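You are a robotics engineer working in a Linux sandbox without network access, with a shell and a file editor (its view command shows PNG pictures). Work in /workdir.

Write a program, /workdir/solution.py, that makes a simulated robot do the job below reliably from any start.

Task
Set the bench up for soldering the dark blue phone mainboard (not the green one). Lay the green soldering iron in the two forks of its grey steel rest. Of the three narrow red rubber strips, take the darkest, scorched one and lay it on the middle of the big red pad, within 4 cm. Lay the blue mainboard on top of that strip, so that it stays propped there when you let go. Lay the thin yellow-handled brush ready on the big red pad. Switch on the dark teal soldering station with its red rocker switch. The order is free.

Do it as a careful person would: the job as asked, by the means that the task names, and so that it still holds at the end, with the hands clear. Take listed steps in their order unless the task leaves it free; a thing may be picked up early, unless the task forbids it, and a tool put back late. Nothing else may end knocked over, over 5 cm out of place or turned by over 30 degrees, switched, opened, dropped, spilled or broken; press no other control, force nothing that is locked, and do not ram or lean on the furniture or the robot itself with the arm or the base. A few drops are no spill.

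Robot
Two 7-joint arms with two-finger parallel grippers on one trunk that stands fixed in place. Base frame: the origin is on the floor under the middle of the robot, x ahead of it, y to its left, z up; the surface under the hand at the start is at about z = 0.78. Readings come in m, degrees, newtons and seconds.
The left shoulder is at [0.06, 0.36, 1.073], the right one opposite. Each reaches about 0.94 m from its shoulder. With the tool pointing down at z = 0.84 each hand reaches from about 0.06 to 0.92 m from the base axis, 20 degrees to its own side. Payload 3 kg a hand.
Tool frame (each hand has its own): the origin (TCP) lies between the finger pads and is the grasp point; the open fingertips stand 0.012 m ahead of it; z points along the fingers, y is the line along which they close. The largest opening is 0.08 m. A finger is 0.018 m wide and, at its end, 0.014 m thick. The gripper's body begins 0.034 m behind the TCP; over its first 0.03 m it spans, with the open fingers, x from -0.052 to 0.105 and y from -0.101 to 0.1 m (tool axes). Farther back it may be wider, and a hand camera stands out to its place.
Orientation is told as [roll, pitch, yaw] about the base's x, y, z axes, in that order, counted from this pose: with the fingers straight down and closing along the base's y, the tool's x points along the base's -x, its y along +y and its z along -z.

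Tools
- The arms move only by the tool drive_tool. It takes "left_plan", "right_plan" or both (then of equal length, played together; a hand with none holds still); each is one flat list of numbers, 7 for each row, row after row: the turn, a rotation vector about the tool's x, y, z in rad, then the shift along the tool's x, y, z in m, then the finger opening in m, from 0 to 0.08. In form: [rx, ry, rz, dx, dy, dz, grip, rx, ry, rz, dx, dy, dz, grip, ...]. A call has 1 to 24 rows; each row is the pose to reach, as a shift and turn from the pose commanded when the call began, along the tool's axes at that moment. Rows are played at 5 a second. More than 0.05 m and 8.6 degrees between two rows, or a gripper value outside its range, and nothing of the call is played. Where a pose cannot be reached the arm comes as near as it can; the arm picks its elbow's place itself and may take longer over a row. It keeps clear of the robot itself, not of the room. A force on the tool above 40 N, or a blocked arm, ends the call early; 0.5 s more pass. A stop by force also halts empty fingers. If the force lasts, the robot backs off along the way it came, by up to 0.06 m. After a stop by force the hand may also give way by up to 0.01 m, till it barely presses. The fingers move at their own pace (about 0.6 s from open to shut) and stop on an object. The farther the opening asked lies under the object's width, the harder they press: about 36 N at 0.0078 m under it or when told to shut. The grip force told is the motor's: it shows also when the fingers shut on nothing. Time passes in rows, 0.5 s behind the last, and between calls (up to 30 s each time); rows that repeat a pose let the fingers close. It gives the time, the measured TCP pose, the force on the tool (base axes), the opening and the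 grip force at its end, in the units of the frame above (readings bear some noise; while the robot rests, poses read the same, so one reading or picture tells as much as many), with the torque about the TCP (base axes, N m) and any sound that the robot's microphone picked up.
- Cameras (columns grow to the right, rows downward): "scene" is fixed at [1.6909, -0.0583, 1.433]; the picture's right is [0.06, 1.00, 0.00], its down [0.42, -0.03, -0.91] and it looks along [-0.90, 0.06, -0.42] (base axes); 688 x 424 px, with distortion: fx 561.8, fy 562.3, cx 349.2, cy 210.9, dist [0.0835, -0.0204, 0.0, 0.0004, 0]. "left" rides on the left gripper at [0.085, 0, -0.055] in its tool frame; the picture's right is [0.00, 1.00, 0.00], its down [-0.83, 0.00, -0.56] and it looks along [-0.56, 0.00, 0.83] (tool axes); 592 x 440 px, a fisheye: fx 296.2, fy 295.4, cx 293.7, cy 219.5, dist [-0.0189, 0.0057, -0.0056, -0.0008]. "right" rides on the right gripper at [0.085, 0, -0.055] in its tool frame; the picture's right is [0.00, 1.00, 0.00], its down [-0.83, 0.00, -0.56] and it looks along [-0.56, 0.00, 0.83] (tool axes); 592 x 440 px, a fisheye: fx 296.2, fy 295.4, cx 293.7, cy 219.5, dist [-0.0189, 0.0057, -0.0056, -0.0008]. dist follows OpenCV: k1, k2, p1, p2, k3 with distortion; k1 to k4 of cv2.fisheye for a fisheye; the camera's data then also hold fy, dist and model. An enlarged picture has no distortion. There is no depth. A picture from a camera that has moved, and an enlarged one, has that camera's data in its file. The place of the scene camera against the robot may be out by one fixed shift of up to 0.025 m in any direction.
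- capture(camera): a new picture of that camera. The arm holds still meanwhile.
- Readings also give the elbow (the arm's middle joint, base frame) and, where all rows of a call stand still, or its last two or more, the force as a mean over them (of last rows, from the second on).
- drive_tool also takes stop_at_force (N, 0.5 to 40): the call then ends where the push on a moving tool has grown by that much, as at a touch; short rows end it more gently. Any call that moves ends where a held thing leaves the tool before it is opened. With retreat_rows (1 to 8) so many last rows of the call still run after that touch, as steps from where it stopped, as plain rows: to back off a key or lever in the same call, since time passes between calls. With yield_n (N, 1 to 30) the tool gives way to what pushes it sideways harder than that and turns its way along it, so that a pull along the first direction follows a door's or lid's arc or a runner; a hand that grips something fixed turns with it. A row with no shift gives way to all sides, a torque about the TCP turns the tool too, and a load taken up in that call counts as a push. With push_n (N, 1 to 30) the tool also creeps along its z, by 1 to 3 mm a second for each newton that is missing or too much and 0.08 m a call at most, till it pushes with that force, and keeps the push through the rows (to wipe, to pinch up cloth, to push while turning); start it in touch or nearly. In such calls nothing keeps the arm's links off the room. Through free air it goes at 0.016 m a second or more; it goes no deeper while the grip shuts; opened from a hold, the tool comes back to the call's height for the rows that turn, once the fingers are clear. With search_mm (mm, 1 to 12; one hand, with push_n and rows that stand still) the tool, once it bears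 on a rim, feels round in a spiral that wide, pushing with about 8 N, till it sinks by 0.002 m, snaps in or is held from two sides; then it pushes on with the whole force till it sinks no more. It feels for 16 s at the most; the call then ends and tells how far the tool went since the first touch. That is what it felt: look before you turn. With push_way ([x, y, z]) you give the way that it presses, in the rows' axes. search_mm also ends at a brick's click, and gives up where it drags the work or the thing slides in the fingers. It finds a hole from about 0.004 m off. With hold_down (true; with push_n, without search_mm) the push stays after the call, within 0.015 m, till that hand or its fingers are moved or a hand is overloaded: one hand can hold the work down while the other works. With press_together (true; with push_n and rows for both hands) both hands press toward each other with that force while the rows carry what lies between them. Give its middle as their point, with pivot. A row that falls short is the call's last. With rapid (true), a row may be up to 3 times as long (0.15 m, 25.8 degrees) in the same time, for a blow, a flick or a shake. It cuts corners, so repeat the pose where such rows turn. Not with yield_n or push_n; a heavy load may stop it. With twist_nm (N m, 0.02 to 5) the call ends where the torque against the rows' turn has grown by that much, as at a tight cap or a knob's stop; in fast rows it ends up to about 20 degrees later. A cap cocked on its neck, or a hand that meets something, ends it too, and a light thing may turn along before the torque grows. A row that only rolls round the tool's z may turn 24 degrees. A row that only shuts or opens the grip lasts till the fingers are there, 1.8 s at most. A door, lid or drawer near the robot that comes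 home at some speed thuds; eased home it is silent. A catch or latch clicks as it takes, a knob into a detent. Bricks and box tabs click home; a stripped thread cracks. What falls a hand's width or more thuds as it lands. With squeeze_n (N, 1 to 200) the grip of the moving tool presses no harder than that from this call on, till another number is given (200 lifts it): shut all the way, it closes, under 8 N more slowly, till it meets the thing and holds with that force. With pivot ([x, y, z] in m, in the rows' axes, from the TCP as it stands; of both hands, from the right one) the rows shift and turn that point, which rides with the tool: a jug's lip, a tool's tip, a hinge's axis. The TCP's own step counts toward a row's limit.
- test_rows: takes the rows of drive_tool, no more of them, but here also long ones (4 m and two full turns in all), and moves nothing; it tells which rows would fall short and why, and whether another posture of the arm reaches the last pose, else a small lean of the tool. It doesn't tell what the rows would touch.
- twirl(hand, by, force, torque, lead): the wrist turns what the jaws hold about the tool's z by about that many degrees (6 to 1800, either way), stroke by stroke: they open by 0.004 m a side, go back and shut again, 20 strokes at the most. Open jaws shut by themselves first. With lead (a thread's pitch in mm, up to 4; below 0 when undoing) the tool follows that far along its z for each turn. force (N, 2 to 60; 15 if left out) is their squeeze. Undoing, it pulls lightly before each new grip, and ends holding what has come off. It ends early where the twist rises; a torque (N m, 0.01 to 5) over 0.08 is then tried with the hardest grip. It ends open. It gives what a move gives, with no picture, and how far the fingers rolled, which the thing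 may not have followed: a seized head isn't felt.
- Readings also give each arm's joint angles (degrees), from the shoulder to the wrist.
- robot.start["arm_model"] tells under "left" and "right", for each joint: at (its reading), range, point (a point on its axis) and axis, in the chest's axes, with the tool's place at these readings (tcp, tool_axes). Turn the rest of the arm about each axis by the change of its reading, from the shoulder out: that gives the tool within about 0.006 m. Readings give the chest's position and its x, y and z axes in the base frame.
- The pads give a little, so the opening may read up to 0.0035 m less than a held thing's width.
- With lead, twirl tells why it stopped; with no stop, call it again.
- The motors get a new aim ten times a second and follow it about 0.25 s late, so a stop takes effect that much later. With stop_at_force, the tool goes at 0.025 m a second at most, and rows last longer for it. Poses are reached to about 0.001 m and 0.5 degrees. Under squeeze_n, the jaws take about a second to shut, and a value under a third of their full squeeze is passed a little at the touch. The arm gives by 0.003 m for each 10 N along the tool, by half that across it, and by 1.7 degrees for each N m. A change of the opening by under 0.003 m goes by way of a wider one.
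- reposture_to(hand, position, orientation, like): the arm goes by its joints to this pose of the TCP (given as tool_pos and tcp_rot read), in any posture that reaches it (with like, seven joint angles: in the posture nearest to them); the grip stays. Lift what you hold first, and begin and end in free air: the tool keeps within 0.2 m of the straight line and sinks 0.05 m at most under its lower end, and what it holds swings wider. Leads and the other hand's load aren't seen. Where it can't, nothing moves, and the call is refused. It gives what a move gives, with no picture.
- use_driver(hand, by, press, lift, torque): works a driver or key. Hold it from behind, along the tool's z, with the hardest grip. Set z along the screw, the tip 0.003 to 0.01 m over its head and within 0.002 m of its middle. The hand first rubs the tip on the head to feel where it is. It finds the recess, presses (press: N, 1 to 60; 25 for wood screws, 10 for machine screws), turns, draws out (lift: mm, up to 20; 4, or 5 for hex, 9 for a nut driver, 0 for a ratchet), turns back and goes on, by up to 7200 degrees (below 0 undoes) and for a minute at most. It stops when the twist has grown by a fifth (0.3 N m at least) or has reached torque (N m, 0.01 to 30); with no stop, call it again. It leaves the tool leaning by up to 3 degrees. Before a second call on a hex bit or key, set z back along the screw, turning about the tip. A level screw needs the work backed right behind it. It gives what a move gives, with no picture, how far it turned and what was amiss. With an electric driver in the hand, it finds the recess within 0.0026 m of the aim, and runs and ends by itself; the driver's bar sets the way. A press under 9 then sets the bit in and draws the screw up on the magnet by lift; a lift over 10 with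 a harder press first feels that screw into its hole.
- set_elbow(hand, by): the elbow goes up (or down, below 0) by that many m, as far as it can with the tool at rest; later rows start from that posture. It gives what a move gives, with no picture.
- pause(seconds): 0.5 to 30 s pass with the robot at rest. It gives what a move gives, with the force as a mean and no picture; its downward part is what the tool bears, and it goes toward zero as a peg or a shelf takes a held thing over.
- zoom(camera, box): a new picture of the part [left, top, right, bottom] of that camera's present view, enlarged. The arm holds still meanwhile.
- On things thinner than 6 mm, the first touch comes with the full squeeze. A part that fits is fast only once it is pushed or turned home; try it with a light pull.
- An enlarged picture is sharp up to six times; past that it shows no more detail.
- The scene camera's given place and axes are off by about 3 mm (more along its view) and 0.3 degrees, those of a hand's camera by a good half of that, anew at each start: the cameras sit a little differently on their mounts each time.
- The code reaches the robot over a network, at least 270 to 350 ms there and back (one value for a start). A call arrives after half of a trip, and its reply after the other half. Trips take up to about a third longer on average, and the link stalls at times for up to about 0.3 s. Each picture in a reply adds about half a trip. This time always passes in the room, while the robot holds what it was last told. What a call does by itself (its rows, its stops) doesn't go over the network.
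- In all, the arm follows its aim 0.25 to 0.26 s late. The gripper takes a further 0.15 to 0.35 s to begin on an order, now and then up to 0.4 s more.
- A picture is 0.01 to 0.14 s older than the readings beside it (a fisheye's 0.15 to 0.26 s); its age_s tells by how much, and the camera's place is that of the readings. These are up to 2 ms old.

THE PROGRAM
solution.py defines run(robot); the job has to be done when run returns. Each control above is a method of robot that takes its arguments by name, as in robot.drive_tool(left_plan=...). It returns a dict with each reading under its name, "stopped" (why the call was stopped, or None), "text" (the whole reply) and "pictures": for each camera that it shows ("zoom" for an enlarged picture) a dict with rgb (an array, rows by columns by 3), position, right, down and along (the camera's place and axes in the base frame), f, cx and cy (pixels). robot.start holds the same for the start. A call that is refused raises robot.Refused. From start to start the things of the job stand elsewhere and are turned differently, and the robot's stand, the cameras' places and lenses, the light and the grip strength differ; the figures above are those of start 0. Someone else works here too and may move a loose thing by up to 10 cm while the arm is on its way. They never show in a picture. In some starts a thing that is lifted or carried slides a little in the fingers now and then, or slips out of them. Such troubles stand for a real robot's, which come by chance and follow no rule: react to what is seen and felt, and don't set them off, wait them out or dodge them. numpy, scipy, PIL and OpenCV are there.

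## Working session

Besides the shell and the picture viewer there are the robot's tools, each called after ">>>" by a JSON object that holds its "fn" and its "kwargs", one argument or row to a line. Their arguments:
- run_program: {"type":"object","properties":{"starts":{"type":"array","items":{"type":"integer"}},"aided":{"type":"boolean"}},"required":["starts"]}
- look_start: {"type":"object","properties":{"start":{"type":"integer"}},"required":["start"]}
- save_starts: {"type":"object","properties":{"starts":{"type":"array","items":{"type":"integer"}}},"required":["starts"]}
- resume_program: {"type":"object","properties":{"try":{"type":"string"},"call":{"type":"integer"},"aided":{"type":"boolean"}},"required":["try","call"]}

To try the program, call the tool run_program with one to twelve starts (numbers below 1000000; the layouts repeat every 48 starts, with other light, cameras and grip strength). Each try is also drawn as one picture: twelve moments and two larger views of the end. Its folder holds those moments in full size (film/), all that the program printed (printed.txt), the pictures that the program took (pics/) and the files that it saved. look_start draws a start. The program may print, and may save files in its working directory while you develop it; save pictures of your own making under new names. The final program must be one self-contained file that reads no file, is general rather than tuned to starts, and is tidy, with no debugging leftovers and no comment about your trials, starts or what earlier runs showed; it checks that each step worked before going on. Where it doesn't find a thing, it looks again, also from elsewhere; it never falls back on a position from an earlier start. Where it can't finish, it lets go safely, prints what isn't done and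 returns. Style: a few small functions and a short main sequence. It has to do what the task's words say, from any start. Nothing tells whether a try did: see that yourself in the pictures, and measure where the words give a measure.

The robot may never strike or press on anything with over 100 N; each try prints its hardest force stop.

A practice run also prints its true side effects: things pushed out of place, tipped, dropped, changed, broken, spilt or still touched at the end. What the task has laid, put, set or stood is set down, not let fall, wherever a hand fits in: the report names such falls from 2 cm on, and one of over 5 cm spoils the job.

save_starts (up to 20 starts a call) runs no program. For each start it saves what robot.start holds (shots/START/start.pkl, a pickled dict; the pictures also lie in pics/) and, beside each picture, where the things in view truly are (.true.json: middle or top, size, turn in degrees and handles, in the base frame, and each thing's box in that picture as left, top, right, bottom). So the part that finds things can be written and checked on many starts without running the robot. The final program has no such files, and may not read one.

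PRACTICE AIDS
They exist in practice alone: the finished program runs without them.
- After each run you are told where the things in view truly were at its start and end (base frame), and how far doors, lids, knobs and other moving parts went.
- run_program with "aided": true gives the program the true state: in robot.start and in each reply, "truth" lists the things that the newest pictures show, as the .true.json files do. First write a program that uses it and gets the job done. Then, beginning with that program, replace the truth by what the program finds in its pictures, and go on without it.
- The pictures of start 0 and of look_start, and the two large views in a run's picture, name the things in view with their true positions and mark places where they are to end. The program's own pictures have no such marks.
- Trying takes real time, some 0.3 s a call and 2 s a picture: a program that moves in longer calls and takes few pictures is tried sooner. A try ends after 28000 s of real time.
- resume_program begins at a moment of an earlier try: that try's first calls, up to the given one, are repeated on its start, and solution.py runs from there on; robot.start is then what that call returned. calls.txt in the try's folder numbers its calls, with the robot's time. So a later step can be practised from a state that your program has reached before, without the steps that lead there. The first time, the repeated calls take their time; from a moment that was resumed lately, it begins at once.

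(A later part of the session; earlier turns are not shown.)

>>> {"fn": "run_program", "kwargs": {
  "starts": [78,49,126,97,102,103,109,110,64,65,66,67]
}}

```text
start 78: the program ran to its end; ended at 374 s after 145 calls; force stops 0; side effects: none; picture: runs/028_start78/film.png
truly, at the start (base frame, m): soldering iron middle [0.371, -0.047, 0.795], turned -101.0 degrees; iron rest top [0.397, -0.205, 0.804], turned -90.0 degrees; scorched rubber block middle [0.459, 0.145, 0.787], turned 0.0 degrees; red soldering pad middle [0.422, 0.02, 0.785], turned -92.0 degrees; blue phone mainboard middle [0.436, 0.092, 0.79], turned -154.0 degrees; yellow flux brush middle [0.916, 0.376, 0.784], turned -57.0 degrees; soldering station switch middle [0.656, -0.168, 0.83], turned to -12.0 degrees (shut -12.0, open 12.0); tan supply lead middle [0.465, 0.328, 0.845]; white supply lead middle [0.451, 0.33, 0.844]; beige supply lead middle [0.459, 0.338, 0.84]; temperature dial middle [0.664, -0.117, 0.839], turned to 120.0 degrees (shut 0.0, open 240.0); red supply lead middle [0.438, 0.34, 0.832]; charger switch middle [0.59, 0.525, 0.987], turned to -12.0 degrees (shut -12.0, open 12.0); curing box lid middle [0.484, -0.271, 0.815], turned to -0.0 degrees (shut 0.0, open 100.0); soldering station middle [0.67, -0.135, 0.804], turned -90.0 degrees; soldering iron cord middle [0.548, -0.223, 0.784]
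truly, at the end (base frame, m): soldering iron middle [0.393, -0.192, 0.811], turned -89.0 degrees; iron rest top [0.397, -0.205, 0.804], turned -90.0 degrees; scorched rubber block middle [0.394, 0.008, 0.792], turned 99.0 degrees; red soldering pad middle [0.422, 0.02, 0.785], turned -92.0 degrees; blue phone mainboard middle [0.391, 0.014, 0.798], turned 99.0 degrees; yellow flux brush middle [0.424, 0.1, 0.792], turned -12.0 degrees; soldering station switch middle [0.656, -0.168, 0.83], turned to 12.0 degrees (shut -12.0, open 12.0); white earbud middle [0.52, 0.069, 0.791], turned -102.0 degrees; white ear tip middle [0.532, 0.102, 0.789], turned -87.0 degrees; earpiece speaker middle [0.507, 0.056, 0.789], turned -66.0 degrees; earbud cell middle [0.525, 0.104, 0.785], turned -101.0 degrees; taped sensor middle [0.525, 0.092, 0.785], turned -94.0 degrees; plastic pry stick middle [0.527, 0.043, 0.79], turned -28.0 degrees; long rubber block middle [0.467, 0.175, 0.787], turned 0.0 degrees; large shield can middle [0.555, 0.109, 0.784], turned -75.0 degrees; square lithium cell middle [0.553, 0.068, 0.785], turned -70.0 degrees
truly, parts that move: soldering station switch turns from -12 (shut) to 12 (open) degrees: -12 at the start, -12 to 12 on the way, 12 at the end; temperature dial turns from 0 (shut) to 240 (open) degrees: 120 at the start, 120 to 120 on the way, 120 at the end; charger switch turns from -12 (shut) to 12 (open) degrees: -12 at the start, -12 to -12 on the way, -12 at the end; curing box lid turns from 0 (shut) to 100 (open) degrees: -0 at the start, -0 to -0 on the way, -0 at the end; earbud case lid turns from 0 (shut) to 105 (open) degrees: -0 at the start, -0 to -0 on the way, -0 at the end; tweezers arm turns from 0 (shut) to 5 (open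) degrees: -0 at the start, -0 to -0 on the way, -0 at the end; middle mat lid turns from 0 (shut) to 130 (open) degrees: -0 at the start, -0 to -0 on the way, -0 at the end; right mat lid turns from 0 (shut) to 130 (open) degrees: -0 at the start, -0 to -0 on the way, -0 at the end
The bench is set up.

start 49: the program ran to its end; ended at 436 s after 169 calls; force stops 0; side effects: none; picture: runs/028_start49/film.png
truly, at the start (base frame, m): soldering iron middle [0.371, -0.047, 0.795], turned -101.0 degrees; iron rest top [0.397, -0.205, 0.804], turned -90.0 degrees; scorched rubber block middle [0.459, 0.145, 0.787], turned 0.0 degrees; red soldering pad middle [0.422, 0.02, 0.785], turned -92.0 degrees; blue phone mainboard middle [0.412, 0.103, 0.79], turned -16.0 degrees; yellow flux brush middle [0.904, 0.186, 0.784], turned 5.0 degrees; soldering station switch middle [0.656, -0.168, 0.83], turned to -12.0 degrees (shut -12.0, open 12.0); curing box lid middle [0.484, -0.271, 0.815], turned to -0.0 degrees (shut 0.0, open 100.0); fan rotor middle [0.635, -0.43, 0.847], turned to -0.0 degrees (shut 0.0, open 360.0); curing box button middle [0.467, -0.352, 0.811], slid to -0.0 (shut 0.0, open 0.002); UV curing box middle [0.485, -0.289, 0.795], turned -90.0 degrees; soldering iron cord middle [0.548, -0.223, 0.784]; temperature dial middle [0.664, -0.117, 0.839], turned to 120.0 degrees (shut 0.0, open 240.0); fume fan middle [0.62, -0.43, 0.842], turned -90.0 degrees; tan supply lead middle [0.465, 0.328, 0.845]; charger switch middle [0.59, 0.525, 0.987], turned to -12.0 degrees (shut -12.0, open 12.0)
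truly, at the end (base frame, m): soldering iron middle [0.394, -0.192, 0.811], turned -89.0 degrees; iron rest top [0.397, -0.205, 0.804], turned -90.0 degrees; scorched rubber block middle [0.394, 0.029, 0.792], turned -91.0 degrees; red soldering pad middle [0.422, 0.02, 0.785], turned -92.0 degrees; blue phone mainboard middle [0.394, 0.034, 0.798], turned -92.0 degrees; yellow flux brush middle [0.427, 0.112, 0.792], turned -2.0 degrees; soldering station switch middle [0.656, -0.168, 0.83], turned to 12.0 degrees (shut -12.0, open 12.0); white ear tip middle [0.533, 0.102, 0.789], turned -87.0 degrees; white earbud middle [0.52, 0.069, 0.791], turned -102.0 degrees; earbud cell middle [0.525, 0.104, 0.785], turned -100.0 degrees; taped sensor middle [0.525, 0.092, 0.785], turned -94.0 degrees; earpiece speaker middle [0.507, 0.056, 0.789], turned -67.0 degrees; long rubber block middle [0.467, 0.175, 0.787], turned 0.0 degrees; plastic pry stick middle [0.527, 0.043, 0.79], turned -28.0 degrees; large shield can middle [0.555, 0.109, 0.784], turned -75.0 degrees; square lithium cell middle [0.553, 0.068, 0.785], turned -70.0 degrees
truly, parts that move: soldering station switch turns from -12 (shut) to 12 (open) degrees: -12 at the start, -12 to 12 on the way, 12 at the end; curing box lid turns from 0 (shut) to 100 (open) degrees: -0 at the start, -0 to -0 on the way, -0 at the end; fan rotor turns from 0 (shut) to 360 (open) degrees: -0 at the start, -0 to -0 on the way, -0 at the end; curing box button slides from 0 (shut) to 2 (open) mm: -0 at the start, -0 to -0 on the way, -0 at the end; temperature dial turns from 0 (shut) to 240 (open) degrees: 120 at the start, 120 to 120 on the way, 120 at the end; charger switch turns from -12 (shut) to 12 (open) degrees: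 -12 at the start, -12 to -12 on the way, -12 at the end; earbud case lid turns from 0 (shut) to 105 (open) degrees: -0 at the start, -0 to -0 on the way, -0 at the end; heating plate dial turns from 0 (shut) to 240 (open) degrees: 0 at the start, 0 to 0 on the way, 0 at the end
board_on_strip: the fingers did not close well on the blue mainboard
The bench is set up.

start 126: the program ran to its end; ended at 607 s after 236 calls; force stops 0; side effects: none; picture: runs/028_start126/film.png
truly, at the start (base frame, m): soldering iron middle [0.371, -0.047, 0.795], turned -101.0 degrees; iron rest top [0.397, -0.205, 0.804], turned -90.0 degrees; scorched rubber block middle [0.459, 0.145, 0.787], turned 0.0 degrees; red soldering pad middle [0.422, 0.02, 0.785], turned -92.0 degrees; blue phone mainboard middle [0.436, 0.092, 0.79], turned -154.0 degrees; yellow flux brush middle [0.916, 0.376, 0.784], turned -57.0 degrees; soldering station switch middle [0.656, -0.168, 0.83], turned to -12.0 degrees (shut -12.0, open 12.0); tan supply lead middle [0.465, 0.328, 0.845]; white supply lead middle [0.451, 0.33, 0.844]; beige supply lead middle [0.459, 0.338, 0.84]; red supply lead middle [0.438, 0.34, 0.832]; temperature dial middle [0.664, -0.117, 0.839], turned to 120.0 degrees (shut 0.0, open 240.0); charger switch middle [0.59, 0.525, 0.987], turned to -12.0 degrees (shut -12.0, open 12.0); black jack adapter middle [0.542, 0.264, 0.783], turned -98.0 degrees; broken display piece middle [0.548, 0.225, 0.781], turned 0.0 degrees; long rubber block middle [0.467, 0.175, 0.787], turned 0.0 degrees
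truly, at the end (base frame, m): soldering iron middle [0.396, -0.192, 0.811], turned -92.0 degrees; iron rest top [0.397, -0.205, 0.804], turned -90.0 degrees; scorched rubber block middle [0.394, 0.007, 0.792], turned 99.0 degrees; red soldering pad middle [0.422, 0.02, 0.785], turned -92.0 degrees; blue phone mainboard middle [0.393, 0.008, 0.798], turned 99.0 degrees; yellow flux brush middle [0.924, 0.463, 0.784], turned -40.0 degrees; soldering station switch middle [0.656, -0.168, 0.83], turned to 12.0 degrees (shut -12.0, open 12.0); alcohol dispenser middle [0.77, 0.39, 0.822], turned -85.0 degrees; charger switch middle [0.59, 0.525, 0.987], turned to -12.0 degrees (shut -12.0, open 12.0); steel screw tray middle [0.8, 0.29, 0.786], turned -86.0 degrees; bent spring clip middle [0.8, 0.29, 0.785], turned -90.0 degrees; steel bench block middle [0.67, 0.435, 0.79], turned -82.0 degrees; red mask brush middle [0.722, 0.3, 0.784], turned -88.0 degrees; long blue pry tool middle [0.602, 0.372, 0.784], turned -102.0 degrees; solder mask jar lid middle [0.76, 0.185, 0.805], turned -90.0 degrees; heating plate dial middle [0.405, -0.565, 0.836], turned to 0.0 degrees (shut 0.0, open 240.0)
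truly, parts that move: soldering station switch turns from -12 (shut) to 12 (open) degrees: -12 at the start, -12 to 12 on the way, 12 at the end; temperature dial turns from 0 (shut) to 240 (open) degrees: 120 at the start, 120 to 120 on the way, 120 at the end; charger switch turns from -12 (shut) to 12 (open) degrees: -12 at the start, -12 to -12 on the way, -12 at the end; earbud case lid turns from 0 (shut) to 105 (open) degrees: -0 at the start, -0 to -0 on the way, -0 at the end; tweezers arm turns from 0 (shut) to 5 (open) degrees: -0 at the start, -0 to -0 on the way, -0 at the end; middle mat lid turns from 0 (shut) to 130 (open) degrees: -0 at the start, -0 to -0 on the way, -0 at the end; curing box lid turns from 0 (shut) to 100 (open) degrees: -0 at the start, -0 to -0 on the way, -0 at the end; right mat lid turns from 0 (shut) to 130 (open) degrees: -0 at the start, -0 to -0 on the way, -0 at the end
brush_on_pad: the fingers did not close well on the yellow brush
brush_on_pad: there is no safe way to get at the yellow brush
brush_on_pad: there is no safe way to get at the yellow brush
brush_on_pad: there is no safe way to get at the yellow brush
Not done: brush on pad

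start 97: the program ran to its end; ended at 404 s after 157 calls; force stops 0; side effects: none; picture: runs/028_start97/film.png
truly, at the start (base frame, m): soldering iron middle [0.371, -0.047, 0.795], turned -101.0 degrees; iron rest top [0.397, -0.205, 0.804], turned -90.0 degrees; scorched rubber block middle [0.459, 0.145, 0.787], turned 0.0 degrees; red soldering pad middle [0.422, 0.02, 0.785], turned -92.0 degrees; blue phone mainboard middle [0.412, 0.104, 0.79], turned -16.0 degrees; yellow flux brush middle [0.904, 0.186, 0.784], turned 5.0 degrees; soldering station switch middle [0.656, -0.168, 0.83], turned to -12.0 degrees (shut -12.0, open 12.0); tan supply lead middle [0.465, 0.328, 0.845]; white supply lead middle [0.451, 0.33, 0.844]; beige supply lead middle [0.459, 0.338, 0.84]; red supply lead middle [0.438, 0.34, 0.832]; black jack adapter middle [0.542, 0.264, 0.783], turned -98.0 degrees; charger switch middle [0.59, 0.525, 0.987], turned to -12.0 degrees (shut -12.0, open 12.0); broken display piece middle [0.548, 0.225, 0.781], turned 0.0 degrees; board brush middle [0.641, 0.289, 0.786], turned -82.0 degrees; camera bracket middle [0.556, 0.151, 0.784], turned -92.0 degrees
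truly, at the end (base frame, m): soldering iron middle [0.393, -0.191, 0.811], turned -91.0 degrees; iron rest top [0.397, -0.205, 0.804], turned -90.0 degrees; scorched rubber block middle [0.392, 0.031, 0.792], turned -91.0 degrees; red soldering pad middle [0.422, 0.02, 0.785], turned -92.0 degrees; blue phone mainboard middle [0.391, 0.031, 0.798], turned 89.0 degrees; yellow flux brush middle [0.426, 0.111, 0.792], turned -2.0 degrees; soldering station switch middle [0.656, -0.168, 0.83], turned to 12.0 degrees (shut -12.0, open 12.0); white earbud middle [0.52, 0.069, 0.791], turned -102.0 degrees; white ear tip middle [0.532, 0.102, 0.789], turned -87.0 degrees; earbud cell middle [0.525, 0.104, 0.785], turned -101.0 degrees; earpiece speaker middle [0.507, 0.056, 0.789], turned -66.0 degrees; taped sensor middle [0.525, 0.092, 0.785], turned -94.0 degrees; plastic pry stick middle [0.527, 0.043, 0.79], turned -28.0 degrees; long rubber block middle [0.467, 0.175, 0.787], turned 0.0 degrees; large shield can middle [0.555, 0.109, 0.784], turned -75.0 degrees; square lithium cell middle [0.553, 0.069, 0.785], turned -70.0 degrees
truly, parts that move: soldering station switch turns from -12 (shut) to 12 (open) degrees: -12 at the start, -12 to 12 on the way, 12 at the end; charger switch turns from -12 (shut) to 12 (open) degrees: -12 at the start, -12 to -12 on the way, -12 at the end; temperature dial turns from 0 (shut) to 240 (open) degrees: 120 at the start, 120 to 120 on the way, 120 at the end; tweezers arm turns from 0 (shut) to 5 (open) degrees: -0 at the start, -0 to -0 on the way, -0 at the end; middle mat lid turns from 0 (shut) to 130 (open) degrees: -0 at the start, -0 to -0 on the way, -0 at the end; curing box lid turns from 0 (shut) to 100 (open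) degrees: -0 at the start, -0 to -0 on the way, -0 at the end; right mat lid turns from 0 (shut) to 130 (open) degrees: -0 at the start, -0 to -0 on the way, -0 at the end; earbud case lid turns from 0 (shut) to 105 (open) degrees: -0 at the start, -0 to -0 on the way, -0 at the end
The bench is set up.

start 102: the program ran to its end; ended at 400 s after 161 calls; force stops 0; side effects: none; picture: runs/028_start102/film.png
truly, at the start (base frame, m): soldering iron middle [0.321, -0.047, 0.795], turned -101.0 degrees; iron rest top [0.347, -0.205, 0.804], turned -90.0 degrees; scorched rubber block middle [0.409, 0.145, 0.787], turned 0.0 degrees; red soldering pad middle [0.372, 0.02, 0.785], turned -92.0 degrees; blue phone mainboard middle [0.369, 0.105, 0.79], turned -7.0 degrees; yellow flux brush middle [0.772, 0.119, 0.784], turned 78.0 degrees; soldering station switch middle [0.606, -0.168, 0.83], turned to -12.0 degrees (shut -12.0, open 12.0); flux jar lid middle [0.6, 0.14, 0.801], turned -90.0 degrees; curing box lid middle [0.434, -0.271, 0.815], turned to -0.0 degrees (shut 0.0, open 100.0); board brush middle [0.591, 0.289, 0.786], turned -82.0 degrees; flux jar middle [0.6, 0.14, 0.791], turned -90.0 degrees; tan supply lead middle [0.415, 0.328, 0.845]; solder mask jar lid middle [0.71, 0.185, 0.805], turned -90.0 degrees; charger switch middle [0.54, 0.525, 0.987], turned to -12.0 degrees (shut -12.0, open 12.0); broken display piece middle [0.498, 0.225, 0.781], turned 0.0 degrees; temperature dial middle [0.614, -0.117, 0.839], turned to 120.0 degrees (shut 0.0, open 240.0)
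truly, at the end (base frame, m): soldering iron middle [0.343, -0.193, 0.811], turned -91.0 degrees; iron rest top [0.347, -0.205, 0.804], turned -90.0 degrees; scorched rubber block middle [0.342, 0.029, 0.792], turned -91.0 degrees; red soldering pad middle [0.372, 0.02, 0.785], turned -92.0 degrees; blue phone mainboard middle [0.342, 0.03, 0.798], turned 89.0 degrees; yellow flux brush middle [0.375, 0.099, 0.792], turned 8.0 degrees; soldering station switch middle [0.606, -0.168, 0.83], turned to 11.9 degrees (shut -12.0, open 12.0); long rubber block middle [0.418, 0.175, 0.787], turned 0.0 degrees; white ear tip middle [0.483, 0.102, 0.789], turned -87.0 degrees; earbud cell middle [0.475, 0.104, 0.785], turned -100.0 degrees; white earbud middle [0.47, 0.069, 0.791], turned -102.0 degrees; taped sensor middle [0.475, 0.092, 0.785], turned -94.0 degrees; earpiece speaker middle [0.457, 0.056, 0.789], turned -67.0 degrees; camera bracket middle [0.506, 0.15, 0.784], turned -92.0 degrees; large shield can middle [0.505, 0.109, 0.784], turned -75.0 degrees; charging board middle [0.353, 0.214, 0.781], turned -28.0 degrees
truly, parts that move: soldering station switch turns from -12 (shut) to 12 (open) degrees: -12 at the start, -12 to 11.9 on the way, 11.9 at the end; curing box lid turns from 0 (shut) to 100 (open) degrees: -0 at the start, -0 to -0 on the way, -0 at the end; charger switch turns from -12 (shut) to 12 (open) degrees: -12 at the start, -12 to -12 on the way, -12 at the end; temperature dial turns from 0 (shut) to 240 (open) degrees: 120 at the start, 120 to 120 on the way, 120 at the end; middle mat lid turns from 0 (shut) to 130 (open) degrees: -0 at the start, -0 to -0 on the way, -0 at the end; right mat lid turns from 0 (shut) to 130 (open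) degrees: -0 at the start, -0 to -0 on the way, -0 at the end; left mat lid turns from 0 (shut) to 130 (open) degrees: -0 at the start, -0 to -0 on the way, -0 at the end; tweezers arm turns from 0 (shut) to 5 (open) degrees: -0 at the start, -0 to -0 on the way, -0 at the end
board_on_strip: the fingers did not close well on the blue mainboard
The hand is not clear yet: stopped in row 2 (left hand): the held thing left the tool; the commanded pose is now the measured one
The bench is set up.

start 103: the program ran to its end; ended at 440 s after 171 calls; force stops 0; side effects: driver red was pushed out of place; picture: runs/028_start103/film.png
truly, at the start (base frame, m): soldering iron middle [0.321, 0.003, 0.795], turned -101.0 degrees; iron rest top [0.347, -0.155, 0.804], turned -90.0 degrees; scorched rubber block middle [0.409, 0.195, 0.787], turned 0.0 degrees; red soldering pad middle [0.372, 0.07, 0.785], turned -92.0 degrees; blue phone mainboard middle [0.37, 0.144, 0.79], turned 44.0 degrees; yellow flux brush middle [0.762, 0.201, 0.784], turned 91.0 degrees; soldering station switch middle [0.606, -0.118, 0.83], turned to -12.0 degrees (shut -12.0, open 12.0); curing box lid middle [0.434, -0.221, 0.815], turned to -0.0 degrees (shut 0.0, open 100.0); tan supply lead middle [0.415, 0.378, 0.845]; white supply lead middle [0.401, 0.38, 0.844]; temperature dial middle [0.614, -0.067, 0.839], turned to 120.0 degrees (shut 0.0, open 240.0); fan rotor middle [0.585, -0.38, 0.847], turned to -0.0 degrees (shut 0.0, open 360.0); beige supply lead middle [0.409, 0.388, 0.84]; flux jar lid middle [0.6, 0.19, 0.801], turned -90.0 degrees; soldering iron cord middle [0.498, -0.173, 0.784]; curing box button middle [0.417, -0.302, 0.811], slid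 to -0.0 (shut 0.0, open 0.002)
truly, at the end (base frame, m): soldering iron middle [0.348, -0.143, 0.811], turned -89.0 degrees; iron rest top [0.347, -0.155, 0.804], turned -90.0 degrees; scorched rubber block middle [0.358, 0.071, 0.795], turned 11.0 degrees; red soldering pad middle [0.372, 0.07, 0.785], turned -92.0 degrees; blue phone mainboard middle [0.345, 0.07, 0.8], turned 12.0 degrees; yellow flux brush middle [0.372, 0.149, 0.792], turned 168.0 degrees; soldering station switch middle [0.606, -0.118, 0.83], turned to 12.0 degrees (shut -12.0, open 12.0); long rubber block middle [0.417, 0.226, 0.787], turned -1.0 degrees; white ear tip middle [0.482, 0.152, 0.789], turned -87.0 degrees; earbud cell middle [0.475, 0.154, 0.785], turned -101.0 degrees; white earbud middle [0.47, 0.119, 0.791], turned -102.0 degrees; taped sensor middle [0.475, 0.142, 0.785], turned -94.0 degrees; earpiece speaker middle [0.457, 0.106, 0.789], turned -66.0 degrees; camera bracket middle [0.506, 0.201, 0.784], turned -92.0 degrees; large shield can middle [0.505, 0.159, 0.784], turned -75.0 degrees; charging board middle [0.353, 0.264, 0.781], turned -28.0 degrees
truly, parts that move: soldering station switch turns from -12 (shut) to 12 (open) degrees: -12 at the start, -12 to 12 on the way, 12 at the end; curing box lid turns from 0 (shut) to 100 (open) degrees: -0 at the start, -0 to -0 on the way, -0 at the end; temperature dial turns from 0 (shut) to 240 (open) degrees: 120 at the start, 120 to 120 on the way, 120 at the end; fan rotor turns from 0 (shut) to 360 (open) degrees: -0 at the start, -0 to -0 on the way, -0 at the end; curing box button slides from 0 (shut) to 2 (open) mm: -0 at the start, -0 to -0 on the way, -0 at the end; right mat lid turns from 0 (shut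) to 130 (open) degrees: -0 at the start, -0 to -0 on the way, -0 at the end; middle mat lid turns from 0 (shut) to 130 (open) degrees: -0 at the start, -0 to -0 on the way, -0 at the end; tweezers arm turns from 0 (shut) to 5 (open) degrees: -0 at the start, -0 to -0 on the way, -0 at the end
brush_on_pad: the fingers did not close well on the yellow brush
The bench is set up.

start 109: the program ran to its end; ended at 470 s after 178 calls; force stops 0; side effects: none; picture: runs/028_start109/film.png
truly, at the start (base frame, m): soldering iron middle [0.371, -0.047, 0.795], turned -101.0 degrees; iron rest top [0.397, -0.205, 0.804], turned -90.0 degrees; scorched rubber block middle [0.459, 0.145, 0.787], turned 0.0 degrees; red soldering pad middle [0.422, 0.02, 0.785], turned -92.0 degrees; blue phone mainboard middle [0.433, 0.103, 0.792], turned -126.0 degrees; yellow flux brush middle [0.852, 0.319, 0.784], turned 88.0 degrees; soldering station switch middle [0.656, -0.168, 0.83], turned to -12.0 degrees (shut -12.0, open 12.0); flux jar lid middle [0.65, 0.14, 0.801], turned -90.0 degrees; temperature dial middle [0.664, -0.117, 0.839], turned to 120.0 degrees (shut 0.0, open 240.0); flux jar middle [0.65, 0.14, 0.791], turned -90.0 degrees; camera bracket middle [0.556, 0.151, 0.784], turned -92.0 degrees; curing box lid middle [0.484, -0.271, 0.815], turned to -0.0 degrees (shut 0.0, open 100.0); broken display piece middle [0.548, 0.225, 0.781], turned 0.0 degrees; board brush middle [0.641, 0.289, 0.786], turned -82.0 degrees; large shield can middle [0.555, 0.109, 0.784], turned -75.0 degrees; white ear tip middle [0.532, 0.102, 0.789], turned -87.0 degrees
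truly, at the end (base frame, m): soldering iron middle [0.393, -0.192, 0.811], turned -91.0 degrees; iron rest top [0.397, -0.206, 0.804], turned -90.0 degrees; scorched rubber block middle [0.394, 0.021, 0.792], turned 80.0 degrees; red soldering pad middle [0.422, 0.02, 0.785], turned -92.0 degrees; blue phone mainboard middle [0.395, 0.017, 0.798], turned 170.0 degrees; yellow flux brush middle [0.423, 0.112, 0.792], turned 178.0 degrees; soldering station switch middle [0.656, -0.168, 0.83], turned to 12.0 degrees (shut -12.0, open 12.0); white ear tip middle [0.533, 0.102, 0.789], turned -87.0 degrees; white earbud middle [0.52, 0.069, 0.791], turned -102.0 degrees; earbud cell middle [0.525, 0.104, 0.785], turned -100.0 degrees; taped sensor middle [0.525, 0.092, 0.785], turned -94.0 degrees; earpiece speaker middle [0.507, 0.056, 0.789], turned -67.0 degrees; long rubber block middle [0.467, 0.175, 0.787], turned 0.0 degrees; plastic pry stick middle [0.527, 0.043, 0.79], turned -28.0 degrees; large shield can middle [0.555, 0.109, 0.784], turned -75.0 degrees; square lithium cell middle [0.553, 0.068, 0.785], turned -70.0 degrees
truly, parts that move: soldering station switch turns from -12 (shut) to 12 (open) degrees: -12 at the start, -12 to 12 on the way, 12 at the end; temperature dial turns from 0 (shut) to 240 (open) degrees: 120 at the start, 120 to 120 on the way, 120 at the end; curing box lid turns from 0 (shut) to 100 (open) degrees: -0 at the start, -0 to -0 on the way, -0 at the end; right mat lid turns from 0 (shut) to 130 (open) degrees: -0 at the start, -0 to -0 on the way, -0 at the end; middle mat lid turns from 0 (shut) to 130 (open) degrees: -0 at the start, -0 to -0 on the way, -0 at the end; tweezers arm turns from 0 (shut) to 5 (open) degrees: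 -0 at the start, -0 to -0 on the way, -0 at the end; earbud case lid turns from 0 (shut) to 105 (open) degrees: -0 at the start, -0 to -0 on the way, -0 at the end; charger switch turns from -12 (shut) to 12 (open) degrees: -12 at the start, -12 to -12 on the way, -12 at the end
strip_on_pad: stopped in row 7 (left hand): the held thing left the tool; the commanded pose is now the measured one
The bench is set up.

start 110: the program ran to its end; ended at 409 s after 162 calls; force stops 0; side effects: none; picture: runs/028_start110/film.png
truly, at the start (base frame, m): soldering iron middle [0.371, -0.047, 0.795], turned -101.0 degrees; iron rest top [0.397, -0.205, 0.804], turned -90.0 degrees; scorched rubber block middle [0.459, 0.145, 0.787], turned 0.0 degrees; red soldering pad middle [0.422, 0.02, 0.785], turned -92.0 degrees; blue phone mainboard middle [0.393, 0.102, 0.79], turned 57.0 degrees; yellow flux brush middle [0.691, 0.262, 0.784], turned 90.0 degrees; soldering station switch middle [0.656, -0.168, 0.83], turned to -12.0 degrees (shut -12.0, open 12.0); fan rotor middle [0.635, -0.43, 0.847], turned to -0.0 degrees (shut 0.0, open 360.0); curing box lid middle [0.484, -0.271, 0.815], turned to -0.0 degrees (shut 0.0, open 100.0); fume fan middle [0.62, -0.43, 0.842], turned -90.0 degrees; curing box button middle [0.467, -0.352, 0.811], slid to -0.0 (shut 0.0, open 0.002); curing box cord middle [0.657, -0.339, 0.792]; UV curing box middle [0.485, -0.289, 0.795], turned -90.0 degrees; charger switch middle [0.59, 0.525, 0.987], turned to -12.0 degrees (shut -12.0, open 12.0); soldering iron cord middle [0.548, -0.223, 0.784]; temperature dial middle [0.664, -0.117, 0.839], turned to 120.0 degrees (shut 0.0, open 240.0)
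truly, at the end (base frame, m): soldering iron middle [0.392, -0.192, 0.811], turned -89.0 degrees; iron rest top [0.397, -0.205, 0.804], turned -90.0 degrees; scorched rubber block middle [0.393, 0.028, 0.792], turned -90.0 degrees; red soldering pad middle [0.422, 0.02, 0.785], turned -92.0 degrees; blue phone mainboard middle [0.391, 0.027, 0.798], turned 90.0 degrees; yellow flux brush middle [0.422, 0.1, 0.792], turned 168.0 degrees; soldering station switch middle [0.656, -0.168, 0.83], turned to 12.0 degrees (shut -12.0, open 12.0); white earbud middle [0.52, 0.069, 0.791], turned -102.0 degrees; white ear tip middle [0.532, 0.102, 0.789], turned -87.0 degrees; earpiece speaker middle [0.507, 0.056, 0.789], turned -66.0 degrees; earbud cell middle [0.525, 0.104, 0.785], turned -101.0 degrees; taped sensor middle [0.525, 0.092, 0.785], turned -94.0 degrees; plastic pry stick middle [0.527, 0.043, 0.79], turned -28.0 degrees; long rubber block middle [0.467, 0.175, 0.787], turned 0.0 degrees; silicone work mat middle [0.464, 0.034, 0.784], turned -92.0 degrees; large shield can middle [0.555, 0.109, 0.784], turned -75.0 degrees
truly, parts that move: soldering station switch turns from -12 (shut) to 12 (open) degrees: -12 at the start, -12 to 12 on the way, 12 at the end; fan rotor turns from 0 (shut) to 360 (open) degrees: -0 at the start, -0 to -0 on the way, -0 at the end; curing box lid turns from 0 (shut) to 100 (open) degrees: -0 at the start, -0 to -0 on the way, -0 at the end; curing box button slides from 0 (shut) to 2 (open) mm: -0 at the start, -0 to -0 on the way, -0 at the end; charger switch turns from -12 (shut) to 12 (open) degrees: -12 at the start, -12 to -12 on the way, -12 at the end; temperature dial turns from 0 (shut) to 240 (open) degrees: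 120 at the start, 120 to 120 on the way, 120 at the end; heating plate dial turns from 0 (shut) to 240 (open) degrees: 0 at the start, 0 to 0 on the way, 0 at the end; heating plate switch turns from -12 (shut) to 12 (open) degrees: -12 at the start, -12 to -12 on the way, -12 at the end
The bench is set up.

start 64: the program ran to its end; ended at 427 s after 167 calls; force stops 0; side effects: none; picture: runs/028_start64/film.png
truly, at the start (base frame, m): soldering iron middle [0.321, -0.047, 0.795], turned -101.0 degrees; iron rest top [0.347, -0.205, 0.804], turned -90.0 degrees; scorched rubber block middle [0.409, 0.145, 0.787], turned 0.0 degrees; red soldering pad middle [0.372, 0.02, 0.785], turned -92.0 degrees; blue phone mainboard middle [0.33, 0.096, 0.79], turned 39.0 degrees; yellow flux brush middle [0.85, 0.281, 0.784], turned 104.0 degrees; soldering station switch middle [0.606, -0.168, 0.83], turned to -12.0 degrees (shut -12.0, open 12.0); flux jar lid middle [0.6, 0.14, 0.801], turned -90.0 degrees; temperature dial middle [0.614, -0.117, 0.839], turned to 120.0 degrees (shut 0.0, open 240.0); camera bracket middle [0.506, 0.151, 0.784], turned -92.0 degrees; flux jar middle [0.6, 0.14, 0.791], turned -90.0 degrees; large shield can middle [0.505, 0.109, 0.784], turned -75.0 degrees; tan supply lead middle [0.415, 0.328, 0.845]; broken display piece middle [0.498, 0.225, 0.781], turned 0.0 degrees; earbud cell middle [0.475, 0.104, 0.785], turned -101.0 degrees; taped sensor middle [0.475, 0.092, 0.785], turned -94.0 degrees
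truly, at the end (base frame, m): soldering iron middle [0.344, -0.191, 0.811], turned -91.0 degrees; iron rest top [0.347, -0.205, 0.804], turned -90.0 degrees; scorched rubber block middle [0.343, 0.029, 0.792], turned -91.0 degrees; red soldering pad middle [0.372, 0.02, 0.785], turned -92.0 degrees; blue phone mainboard middle [0.342, 0.029, 0.798], turned 87.0 degrees; yellow flux brush middle [0.379, 0.102, 0.792], turned 8.0 degrees; soldering station switch middle [0.606, -0.168, 0.83], turned to 12.0 degrees (shut -12.0, open 12.0); white earbud middle [0.47, 0.069, 0.791], turned -102.0 degrees; white ear tip middle [0.482, 0.102, 0.789], turned -87.0 degrees; earpiece speaker middle [0.457, 0.056, 0.789], turned -66.0 degrees; earbud cell middle [0.475, 0.104, 0.785], turned -101.0 degrees; taped sensor middle [0.475, 0.092, 0.785], turned -94.0 degrees; plastic pry stick middle [0.477, 0.043, 0.79], turned -28.0 degrees; large shield can middle [0.505, 0.109, 0.784], turned -75.0 degrees; square lithium cell middle [0.503, 0.068, 0.785], turned -70.0 degrees; long rubber block middle [0.417, 0.175, 0.787], turned 0.0 degrees
truly, parts that move: soldering station switch turns from -12 (shut) to 12 (open) degrees: -12 at the start, -12 to 12 on the way, 12 at the end; temperature dial turns from 0 (shut) to 240 (open) degrees: 120 at the start, 120 to 120 on the way, 120 at the end; right mat lid turns from 0 (shut) to 130 (open) degrees: -0 at the start, -0 to -0 on the way, -0 at the end; middle mat lid turns from 0 (shut) to 130 (open) degrees: -0 at the start, -0 to -0 on the way, -0 at the end; left mat lid turns from 0 (shut) to 130 (open) degrees: -0 at the start, -0 to -0 on the way, -0 at the end; curing box lid turns from 0 (shut) to 100 (open) degrees: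 -0 at the start, -0 to -0 on the way, -0 at the end; tweezers arm turns from 0 (shut) to 5 (open) degrees: -0 at the start, -0 to -0 on the way, -0 at the end; charger switch turns from -12 (shut) to 12 (open) degrees: -12 at the start, -12 to -12 on the way, -12 at the end
The bench is set up.

start 65: the program ran to its end; ended at 391 s after 147 calls; force stops 0; side effects: none; picture: runs/028_start65/film.png
truly, at the start (base frame, m): soldering iron middle [0.321, 0.003, 0.795], turned -101.0 degrees; iron rest top [0.347, -0.155, 0.804], turned -90.0 degrees; scorched rubber block middle [0.409, 0.195, 0.787], turned 0.0 degrees; red soldering pad middle [0.372, 0.07, 0.785], turned -92.0 degrees; blue phone mainboard middle [0.399, 0.111, 0.79], turned 175.0 degrees; yellow flux brush middle [0.757, 0.199, 0.784], turned 83.0 degrees; soldering station switch middle [0.606, -0.118, 0.83], turned to -12.0 degrees (shut -12.0, open 12.0); tan supply lead middle [0.415, 0.378, 0.845]; temperature dial middle [0.614, -0.067, 0.839], turned to 120.0 degrees (shut 0.0, open 240.0); white supply lead middle [0.401, 0.38, 0.844]; beige supply lead middle [0.409, 0.388, 0.84]; red supply lead middle [0.388, 0.39, 0.832]; soldering station middle [0.62, -0.085, 0.804], turned -90.0 degrees; long rubber block middle [0.417, 0.225, 0.787], turned 0.0 degrees; soldering station cord middle [0.674, -0.181, 0.799]; fan rotor middle [0.585, -0.38, 0.847], turned to -0.0 degrees (shut 0.0, open 360.0)
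truly, at the end (base frame, m): soldering iron middle [0.344, -0.138, 0.811], turned -91.0 degrees; iron rest top [0.347, -0.155, 0.804], turned -90.0 degrees; scorched rubber block middle [0.342, 0.059, 0.792], turned 99.0 degrees; red soldering pad middle [0.372, 0.07, 0.785], turned -92.0 degrees; blue phone mainboard middle [0.34, 0.065, 0.798], turned -170.0 degrees; yellow flux brush middle [0.376, 0.149, 0.792], turned -2.0 degrees; soldering station switch middle [0.606, -0.118, 0.83], turned to 12.0 degrees (shut -12.0, open 12.0); long rubber block middle [0.417, 0.225, 0.787], turned 0.0 degrees; white ear tip middle [0.482, 0.152, 0.789], turned -87.0 degrees; earbud cell middle [0.475, 0.154, 0.785], turned -101.0 degrees; white earbud middle [0.47, 0.119, 0.791], turned -102.0 degrees; taped sensor middle [0.475, 0.142, 0.785], turned -94.0 degrees; earpiece speaker middle [0.457, 0.106, 0.789], turned -67.0 degrees; camera bracket middle [0.506, 0.201, 0.784], turned -92.0 degrees; large shield can middle [0.505, 0.159, 0.784], turned -75.0 degrees; tan supply lead middle [0.415, 0.378, 0.845]
truly, parts that move: soldering station switch turns from -12 (shut) to 12 (open) degrees: -12 at the start, -12 to 12 on the way, 12 at the end; temperature dial turns from 0 (shut) to 240 (open) degrees: 120 at the start, 120 to 120 on the way, 120 at the end; fan rotor turns from 0 (shut) to 360 (open) degrees: -0 at the start, -0 to -0 on the way, -0 at the end; charger switch turns from -12 (shut) to 12 (open) degrees: -12 at the start, -12 to -12 on the way, -12 at the end; right mat lid turns from 0 (shut) to 130 (open) degrees: -0 at the start, -0 to -0 on the way, -0 at the end; middle mat lid turns from 0 (shut) to 130 (open) degrees: -0 at the start,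 -0 to -0 on the way, -0 at the end; curing box lid turns from 0 (shut) to 100 (open) degrees: -0 at the start, -0 to -0 on the way, -0 at the end; tweezers arm turns from 0 (shut) to 5 (open) degrees: -0 at the start, -0 to -0 on the way, -0 at the end
The bench is set up.

start 66: the program ran to its end; ended at 498 s after 192 calls; force stops 0; side effects: none; picture: runs/028_start66/film.png
truly, at the start (base frame, m): soldering iron middle [0.321, -0.097, 0.795], turned -101.0 degrees; iron rest top [0.347, -0.255, 0.804], turned -90.0 degrees; scorched rubber block middle [0.409, 0.095, 0.787], turned 0.0 degrees; red soldering pad middle [0.372, -0.03, 0.785], turned -92.0 degrees; blue phone mainboard middle [0.332, 0.048, 0.79], turned 101.0 degrees; yellow flux brush middle [0.645, 0.25, 0.784], turned -88.0 degrees; soldering station switch middle [0.606, -0.218, 0.83], turned to -12.0 degrees (shut -12.0, open 12.0); curing box lid middle [0.434, -0.321, 0.815], turned to -0.0 degrees (shut 0.0, open 100.0); temperature dial middle [0.614, -0.167, 0.839], turned to 120.0 degrees (shut 0.0, open 240.0); paper warranty label middle [0.464, -0.226, 0.783], its own corners [[0.446, -0.213, 0.784], [0.464, -0.249, 0.781], [0.482, -0.24, 0.782], [0.464, -0.204, 0.784]], 100% lying open; tan supply lead middle [0.415, 0.278, 0.845]; soldering iron cord middle [0.498, -0.273, 0.784]; spare part pack middle [0.481, -0.205, 0.782], turned 0.0 degrees; right mat lid middle [0.495, -0.158, 0.788], turned to -0.0 degrees (shut 0.0, open 130.0); red precision screwdriver middle [0.448, -0.157, 0.793], turned -97.0 degrees; white supply lead middle [0.401, 0.28, 0.844]
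truly, at the end (base frame, m): soldering iron middle [0.342, -0.24, 0.811], turned -91.0 degrees; iron rest top [0.347, -0.255, 0.804], turned -90.0 degrees; scorched rubber block middle [0.343, -0.032, 0.792], turned 79.0 degrees; red soldering pad middle [0.372, -0.03, 0.785], turned -92.0 degrees; blue phone mainboard middle [0.344, -0.033, 0.798], turned -100.0 degrees; yellow flux brush middle [0.376, 0.059, 0.792], turned -2.0 degrees; soldering station switch middle [0.606, -0.218, 0.83], turned to 12.0 degrees (shut -12.0, open 12.0); white earbud middle [0.47, 0.019, 0.791], turned -102.0 degrees; white ear tip middle [0.482, 0.052, 0.789], turned -87.0 degrees; earbud cell middle [0.475, 0.054, 0.785], turned -100.0 degrees; earpiece speaker middle [0.457, 0.006, 0.789], turned -66.0 degrees; taped sensor middle [0.475, 0.042, 0.785], turned -94.0 degrees; long rubber block middle [0.417, 0.125, 0.787], turned 0.0 degrees; plastic pry stick middle [0.477, -0.007, 0.79], turned -28.0 degrees; large shield can middle [0.505, 0.059, 0.784], turned -75.0 degrees; square lithium cell middle [0.503, 0.018, 0.785], turned -70.0 degrees
truly, parts that move: soldering station switch turns from -12 (shut) to 12 (open) degrees: -12 at the start, -12 to 12 on the way, 12 at the end; curing box lid turns from 0 (shut) to 100 (open) degrees: -0 at the start, -0 to -0 on the way, -0 at the end; temperature dial turns from 0 (shut) to 240 (open) degrees: 120 at the start, 120 to 120 on the way, 120 at the end; right mat lid turns from 0 (shut) to 130 (open) degrees: -0 at the start, -0 to -0 on the way, -0 at the end; charger switch turns from -12 (shut) to 12 (open) degrees: -12 at the start, -12 to -12 on the way, -12 at the end; left mat lid turns from 0 (shut) to 130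 (open) degrees: -0 at the start, -0 to -0 on the way, -0 at the end; middle mat lid turns from 0 (shut) to 130 (open) degrees: -0 at the start, -0 to -0 on the way, -0 at the end; tweezers arm turns from 0 (shut) to 5 (open) degrees: -0 at the start, -0 to -0 on the way, -0 at the end
brush_on_pad: the fingers did not close well on the yellow brush
The bench is set up.

start 67: the program ran to its end; ended at 426 s after 164 calls; force stops 0; side effects: none; picture: runs/028_start67/film.png
truly, at the start (base frame, m): soldering iron middle [0.371, -0.097, 0.795], turned -101.0 degrees; iron rest top [0.397, -0.255, 0.804], turned -90.0 degrees; scorched rubber block middle [0.459, 0.095, 0.787], turned 0.0 degrees; red soldering pad middle [0.422, -0.03, 0.785], turned -92.0 degrees; blue phone mainboard middle [0.391, 0.049, 0.79], turned -133.0 degrees; yellow flux brush middle [0.695, 0.25, 0.784], turned -88.0 degrees; soldering station switch middle [0.656, -0.218, 0.83], turned to -12.0 degrees (shut -12.0, open 12.0); curing box lid middle [0.484, -0.321, 0.815], turned to -0.0 degrees (shut 0.0, open 100.0); curing box button middle [0.467, -0.402, 0.811], slid to -0.0 (shut 0.0, open 0.002); charger switch middle [0.59, 0.475, 0.987], turned to -12.0 degrees (shut -12.0, open 12.0); UV curing box middle [0.485, -0.339, 0.795], turned -90.0 degrees; iron rest middle [0.397, -0.255, 0.8], turned 0.0 degrees; paper warranty label middle [0.513, -0.229, 0.783], its own corners [[0.496, -0.215, 0.784], [0.512, -0.251, 0.78], [0.53, -0.243, 0.781], [0.514, -0.207, 0.784]], 100% lying open; soldering iron cord middle [0.548, -0.273, 0.784]; spare part pack middle [0.531, -0.205, 0.782], turned 0.0 degrees; wide rubber offcut middle [0.44, -0.154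, 0.785], turned 0.0 degrees
truly, at the end (base frame, m): soldering iron middle [0.393, -0.242, 0.811], turned -90.0 degrees; iron rest top [0.397, -0.255, 0.804], turned -90.0 degrees; scorched rubber block middle [0.394, -0.019, 0.792], turned -91.0 degrees; red soldering pad middle [0.422, -0.03, 0.785], turned -92.0 degrees; blue phone mainboard middle [0.392, -0.018, 0.798], turned 89.0 degrees; yellow flux brush middle [0.426, 0.063, 0.792], turned -2.0 degrees; soldering station switch middle [0.656, -0.218, 0.83], turned to 11.9 degrees (shut -12.0, open 12.0); white ear tip middle [0.532, 0.052, 0.789], turned -87.0 degrees; white earbud middle [0.52, 0.019, 0.791], turned -102.0 degrees; earbud cell middle [0.525, 0.054, 0.785], turned -101.0 degrees; taped sensor middle [0.525, 0.042, 0.785], turned -94.0 degrees; earpiece speaker middle [0.507, 0.006, 0.789], turned -66.0 degrees; long rubber block middle [0.467, 0.127, 0.787], turned -2.0 degrees; plastic pry stick middle [0.527, -0.007, 0.79], turned -28.0 degrees; large shield can middle [0.555, 0.059, 0.784], turned -75.0 degrees; square lithium cell middle [0.553, 0.018, 0.785], turned -70.0 degrees
truly, parts that move: soldering station switch turns from -12 (shut) to 12 (open) degrees: -12 at the start, -12 to 12 on the way, 11.9 at the end; curing box lid turns from 0 (shut) to 100 (open) degrees: -0 at the start, -0 to -0 on the way, -0 at the end; curing box button slides from 0 (shut) to 2 (open) mm: -0 at the start, -0 to -0 on the way, -0 at the end; charger switch turns from -12 (shut) to 12 (open) degrees: -12 at the start, -12 to -12 on the way, -12 at the end; earbud case lid turns from 0 (shut) to 105 (open) degrees: -0 at the start, -0 to -0 on the way, -0 at the end; fan rotor turns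 from 0 (shut) to 360 (open) degrees: -0 at the start, -0 to -0 on the way, -0 at the end; heating plate dial turns from 0 (shut) to 240 (open) degrees: 0 at the start, 0 to 0 on the way, 0 at the end; temperature dial turns from 0 (shut) to 240 (open) degrees: 120 at the start, 120 to 120 on the way, 120 at the end
The bench is set up.
```

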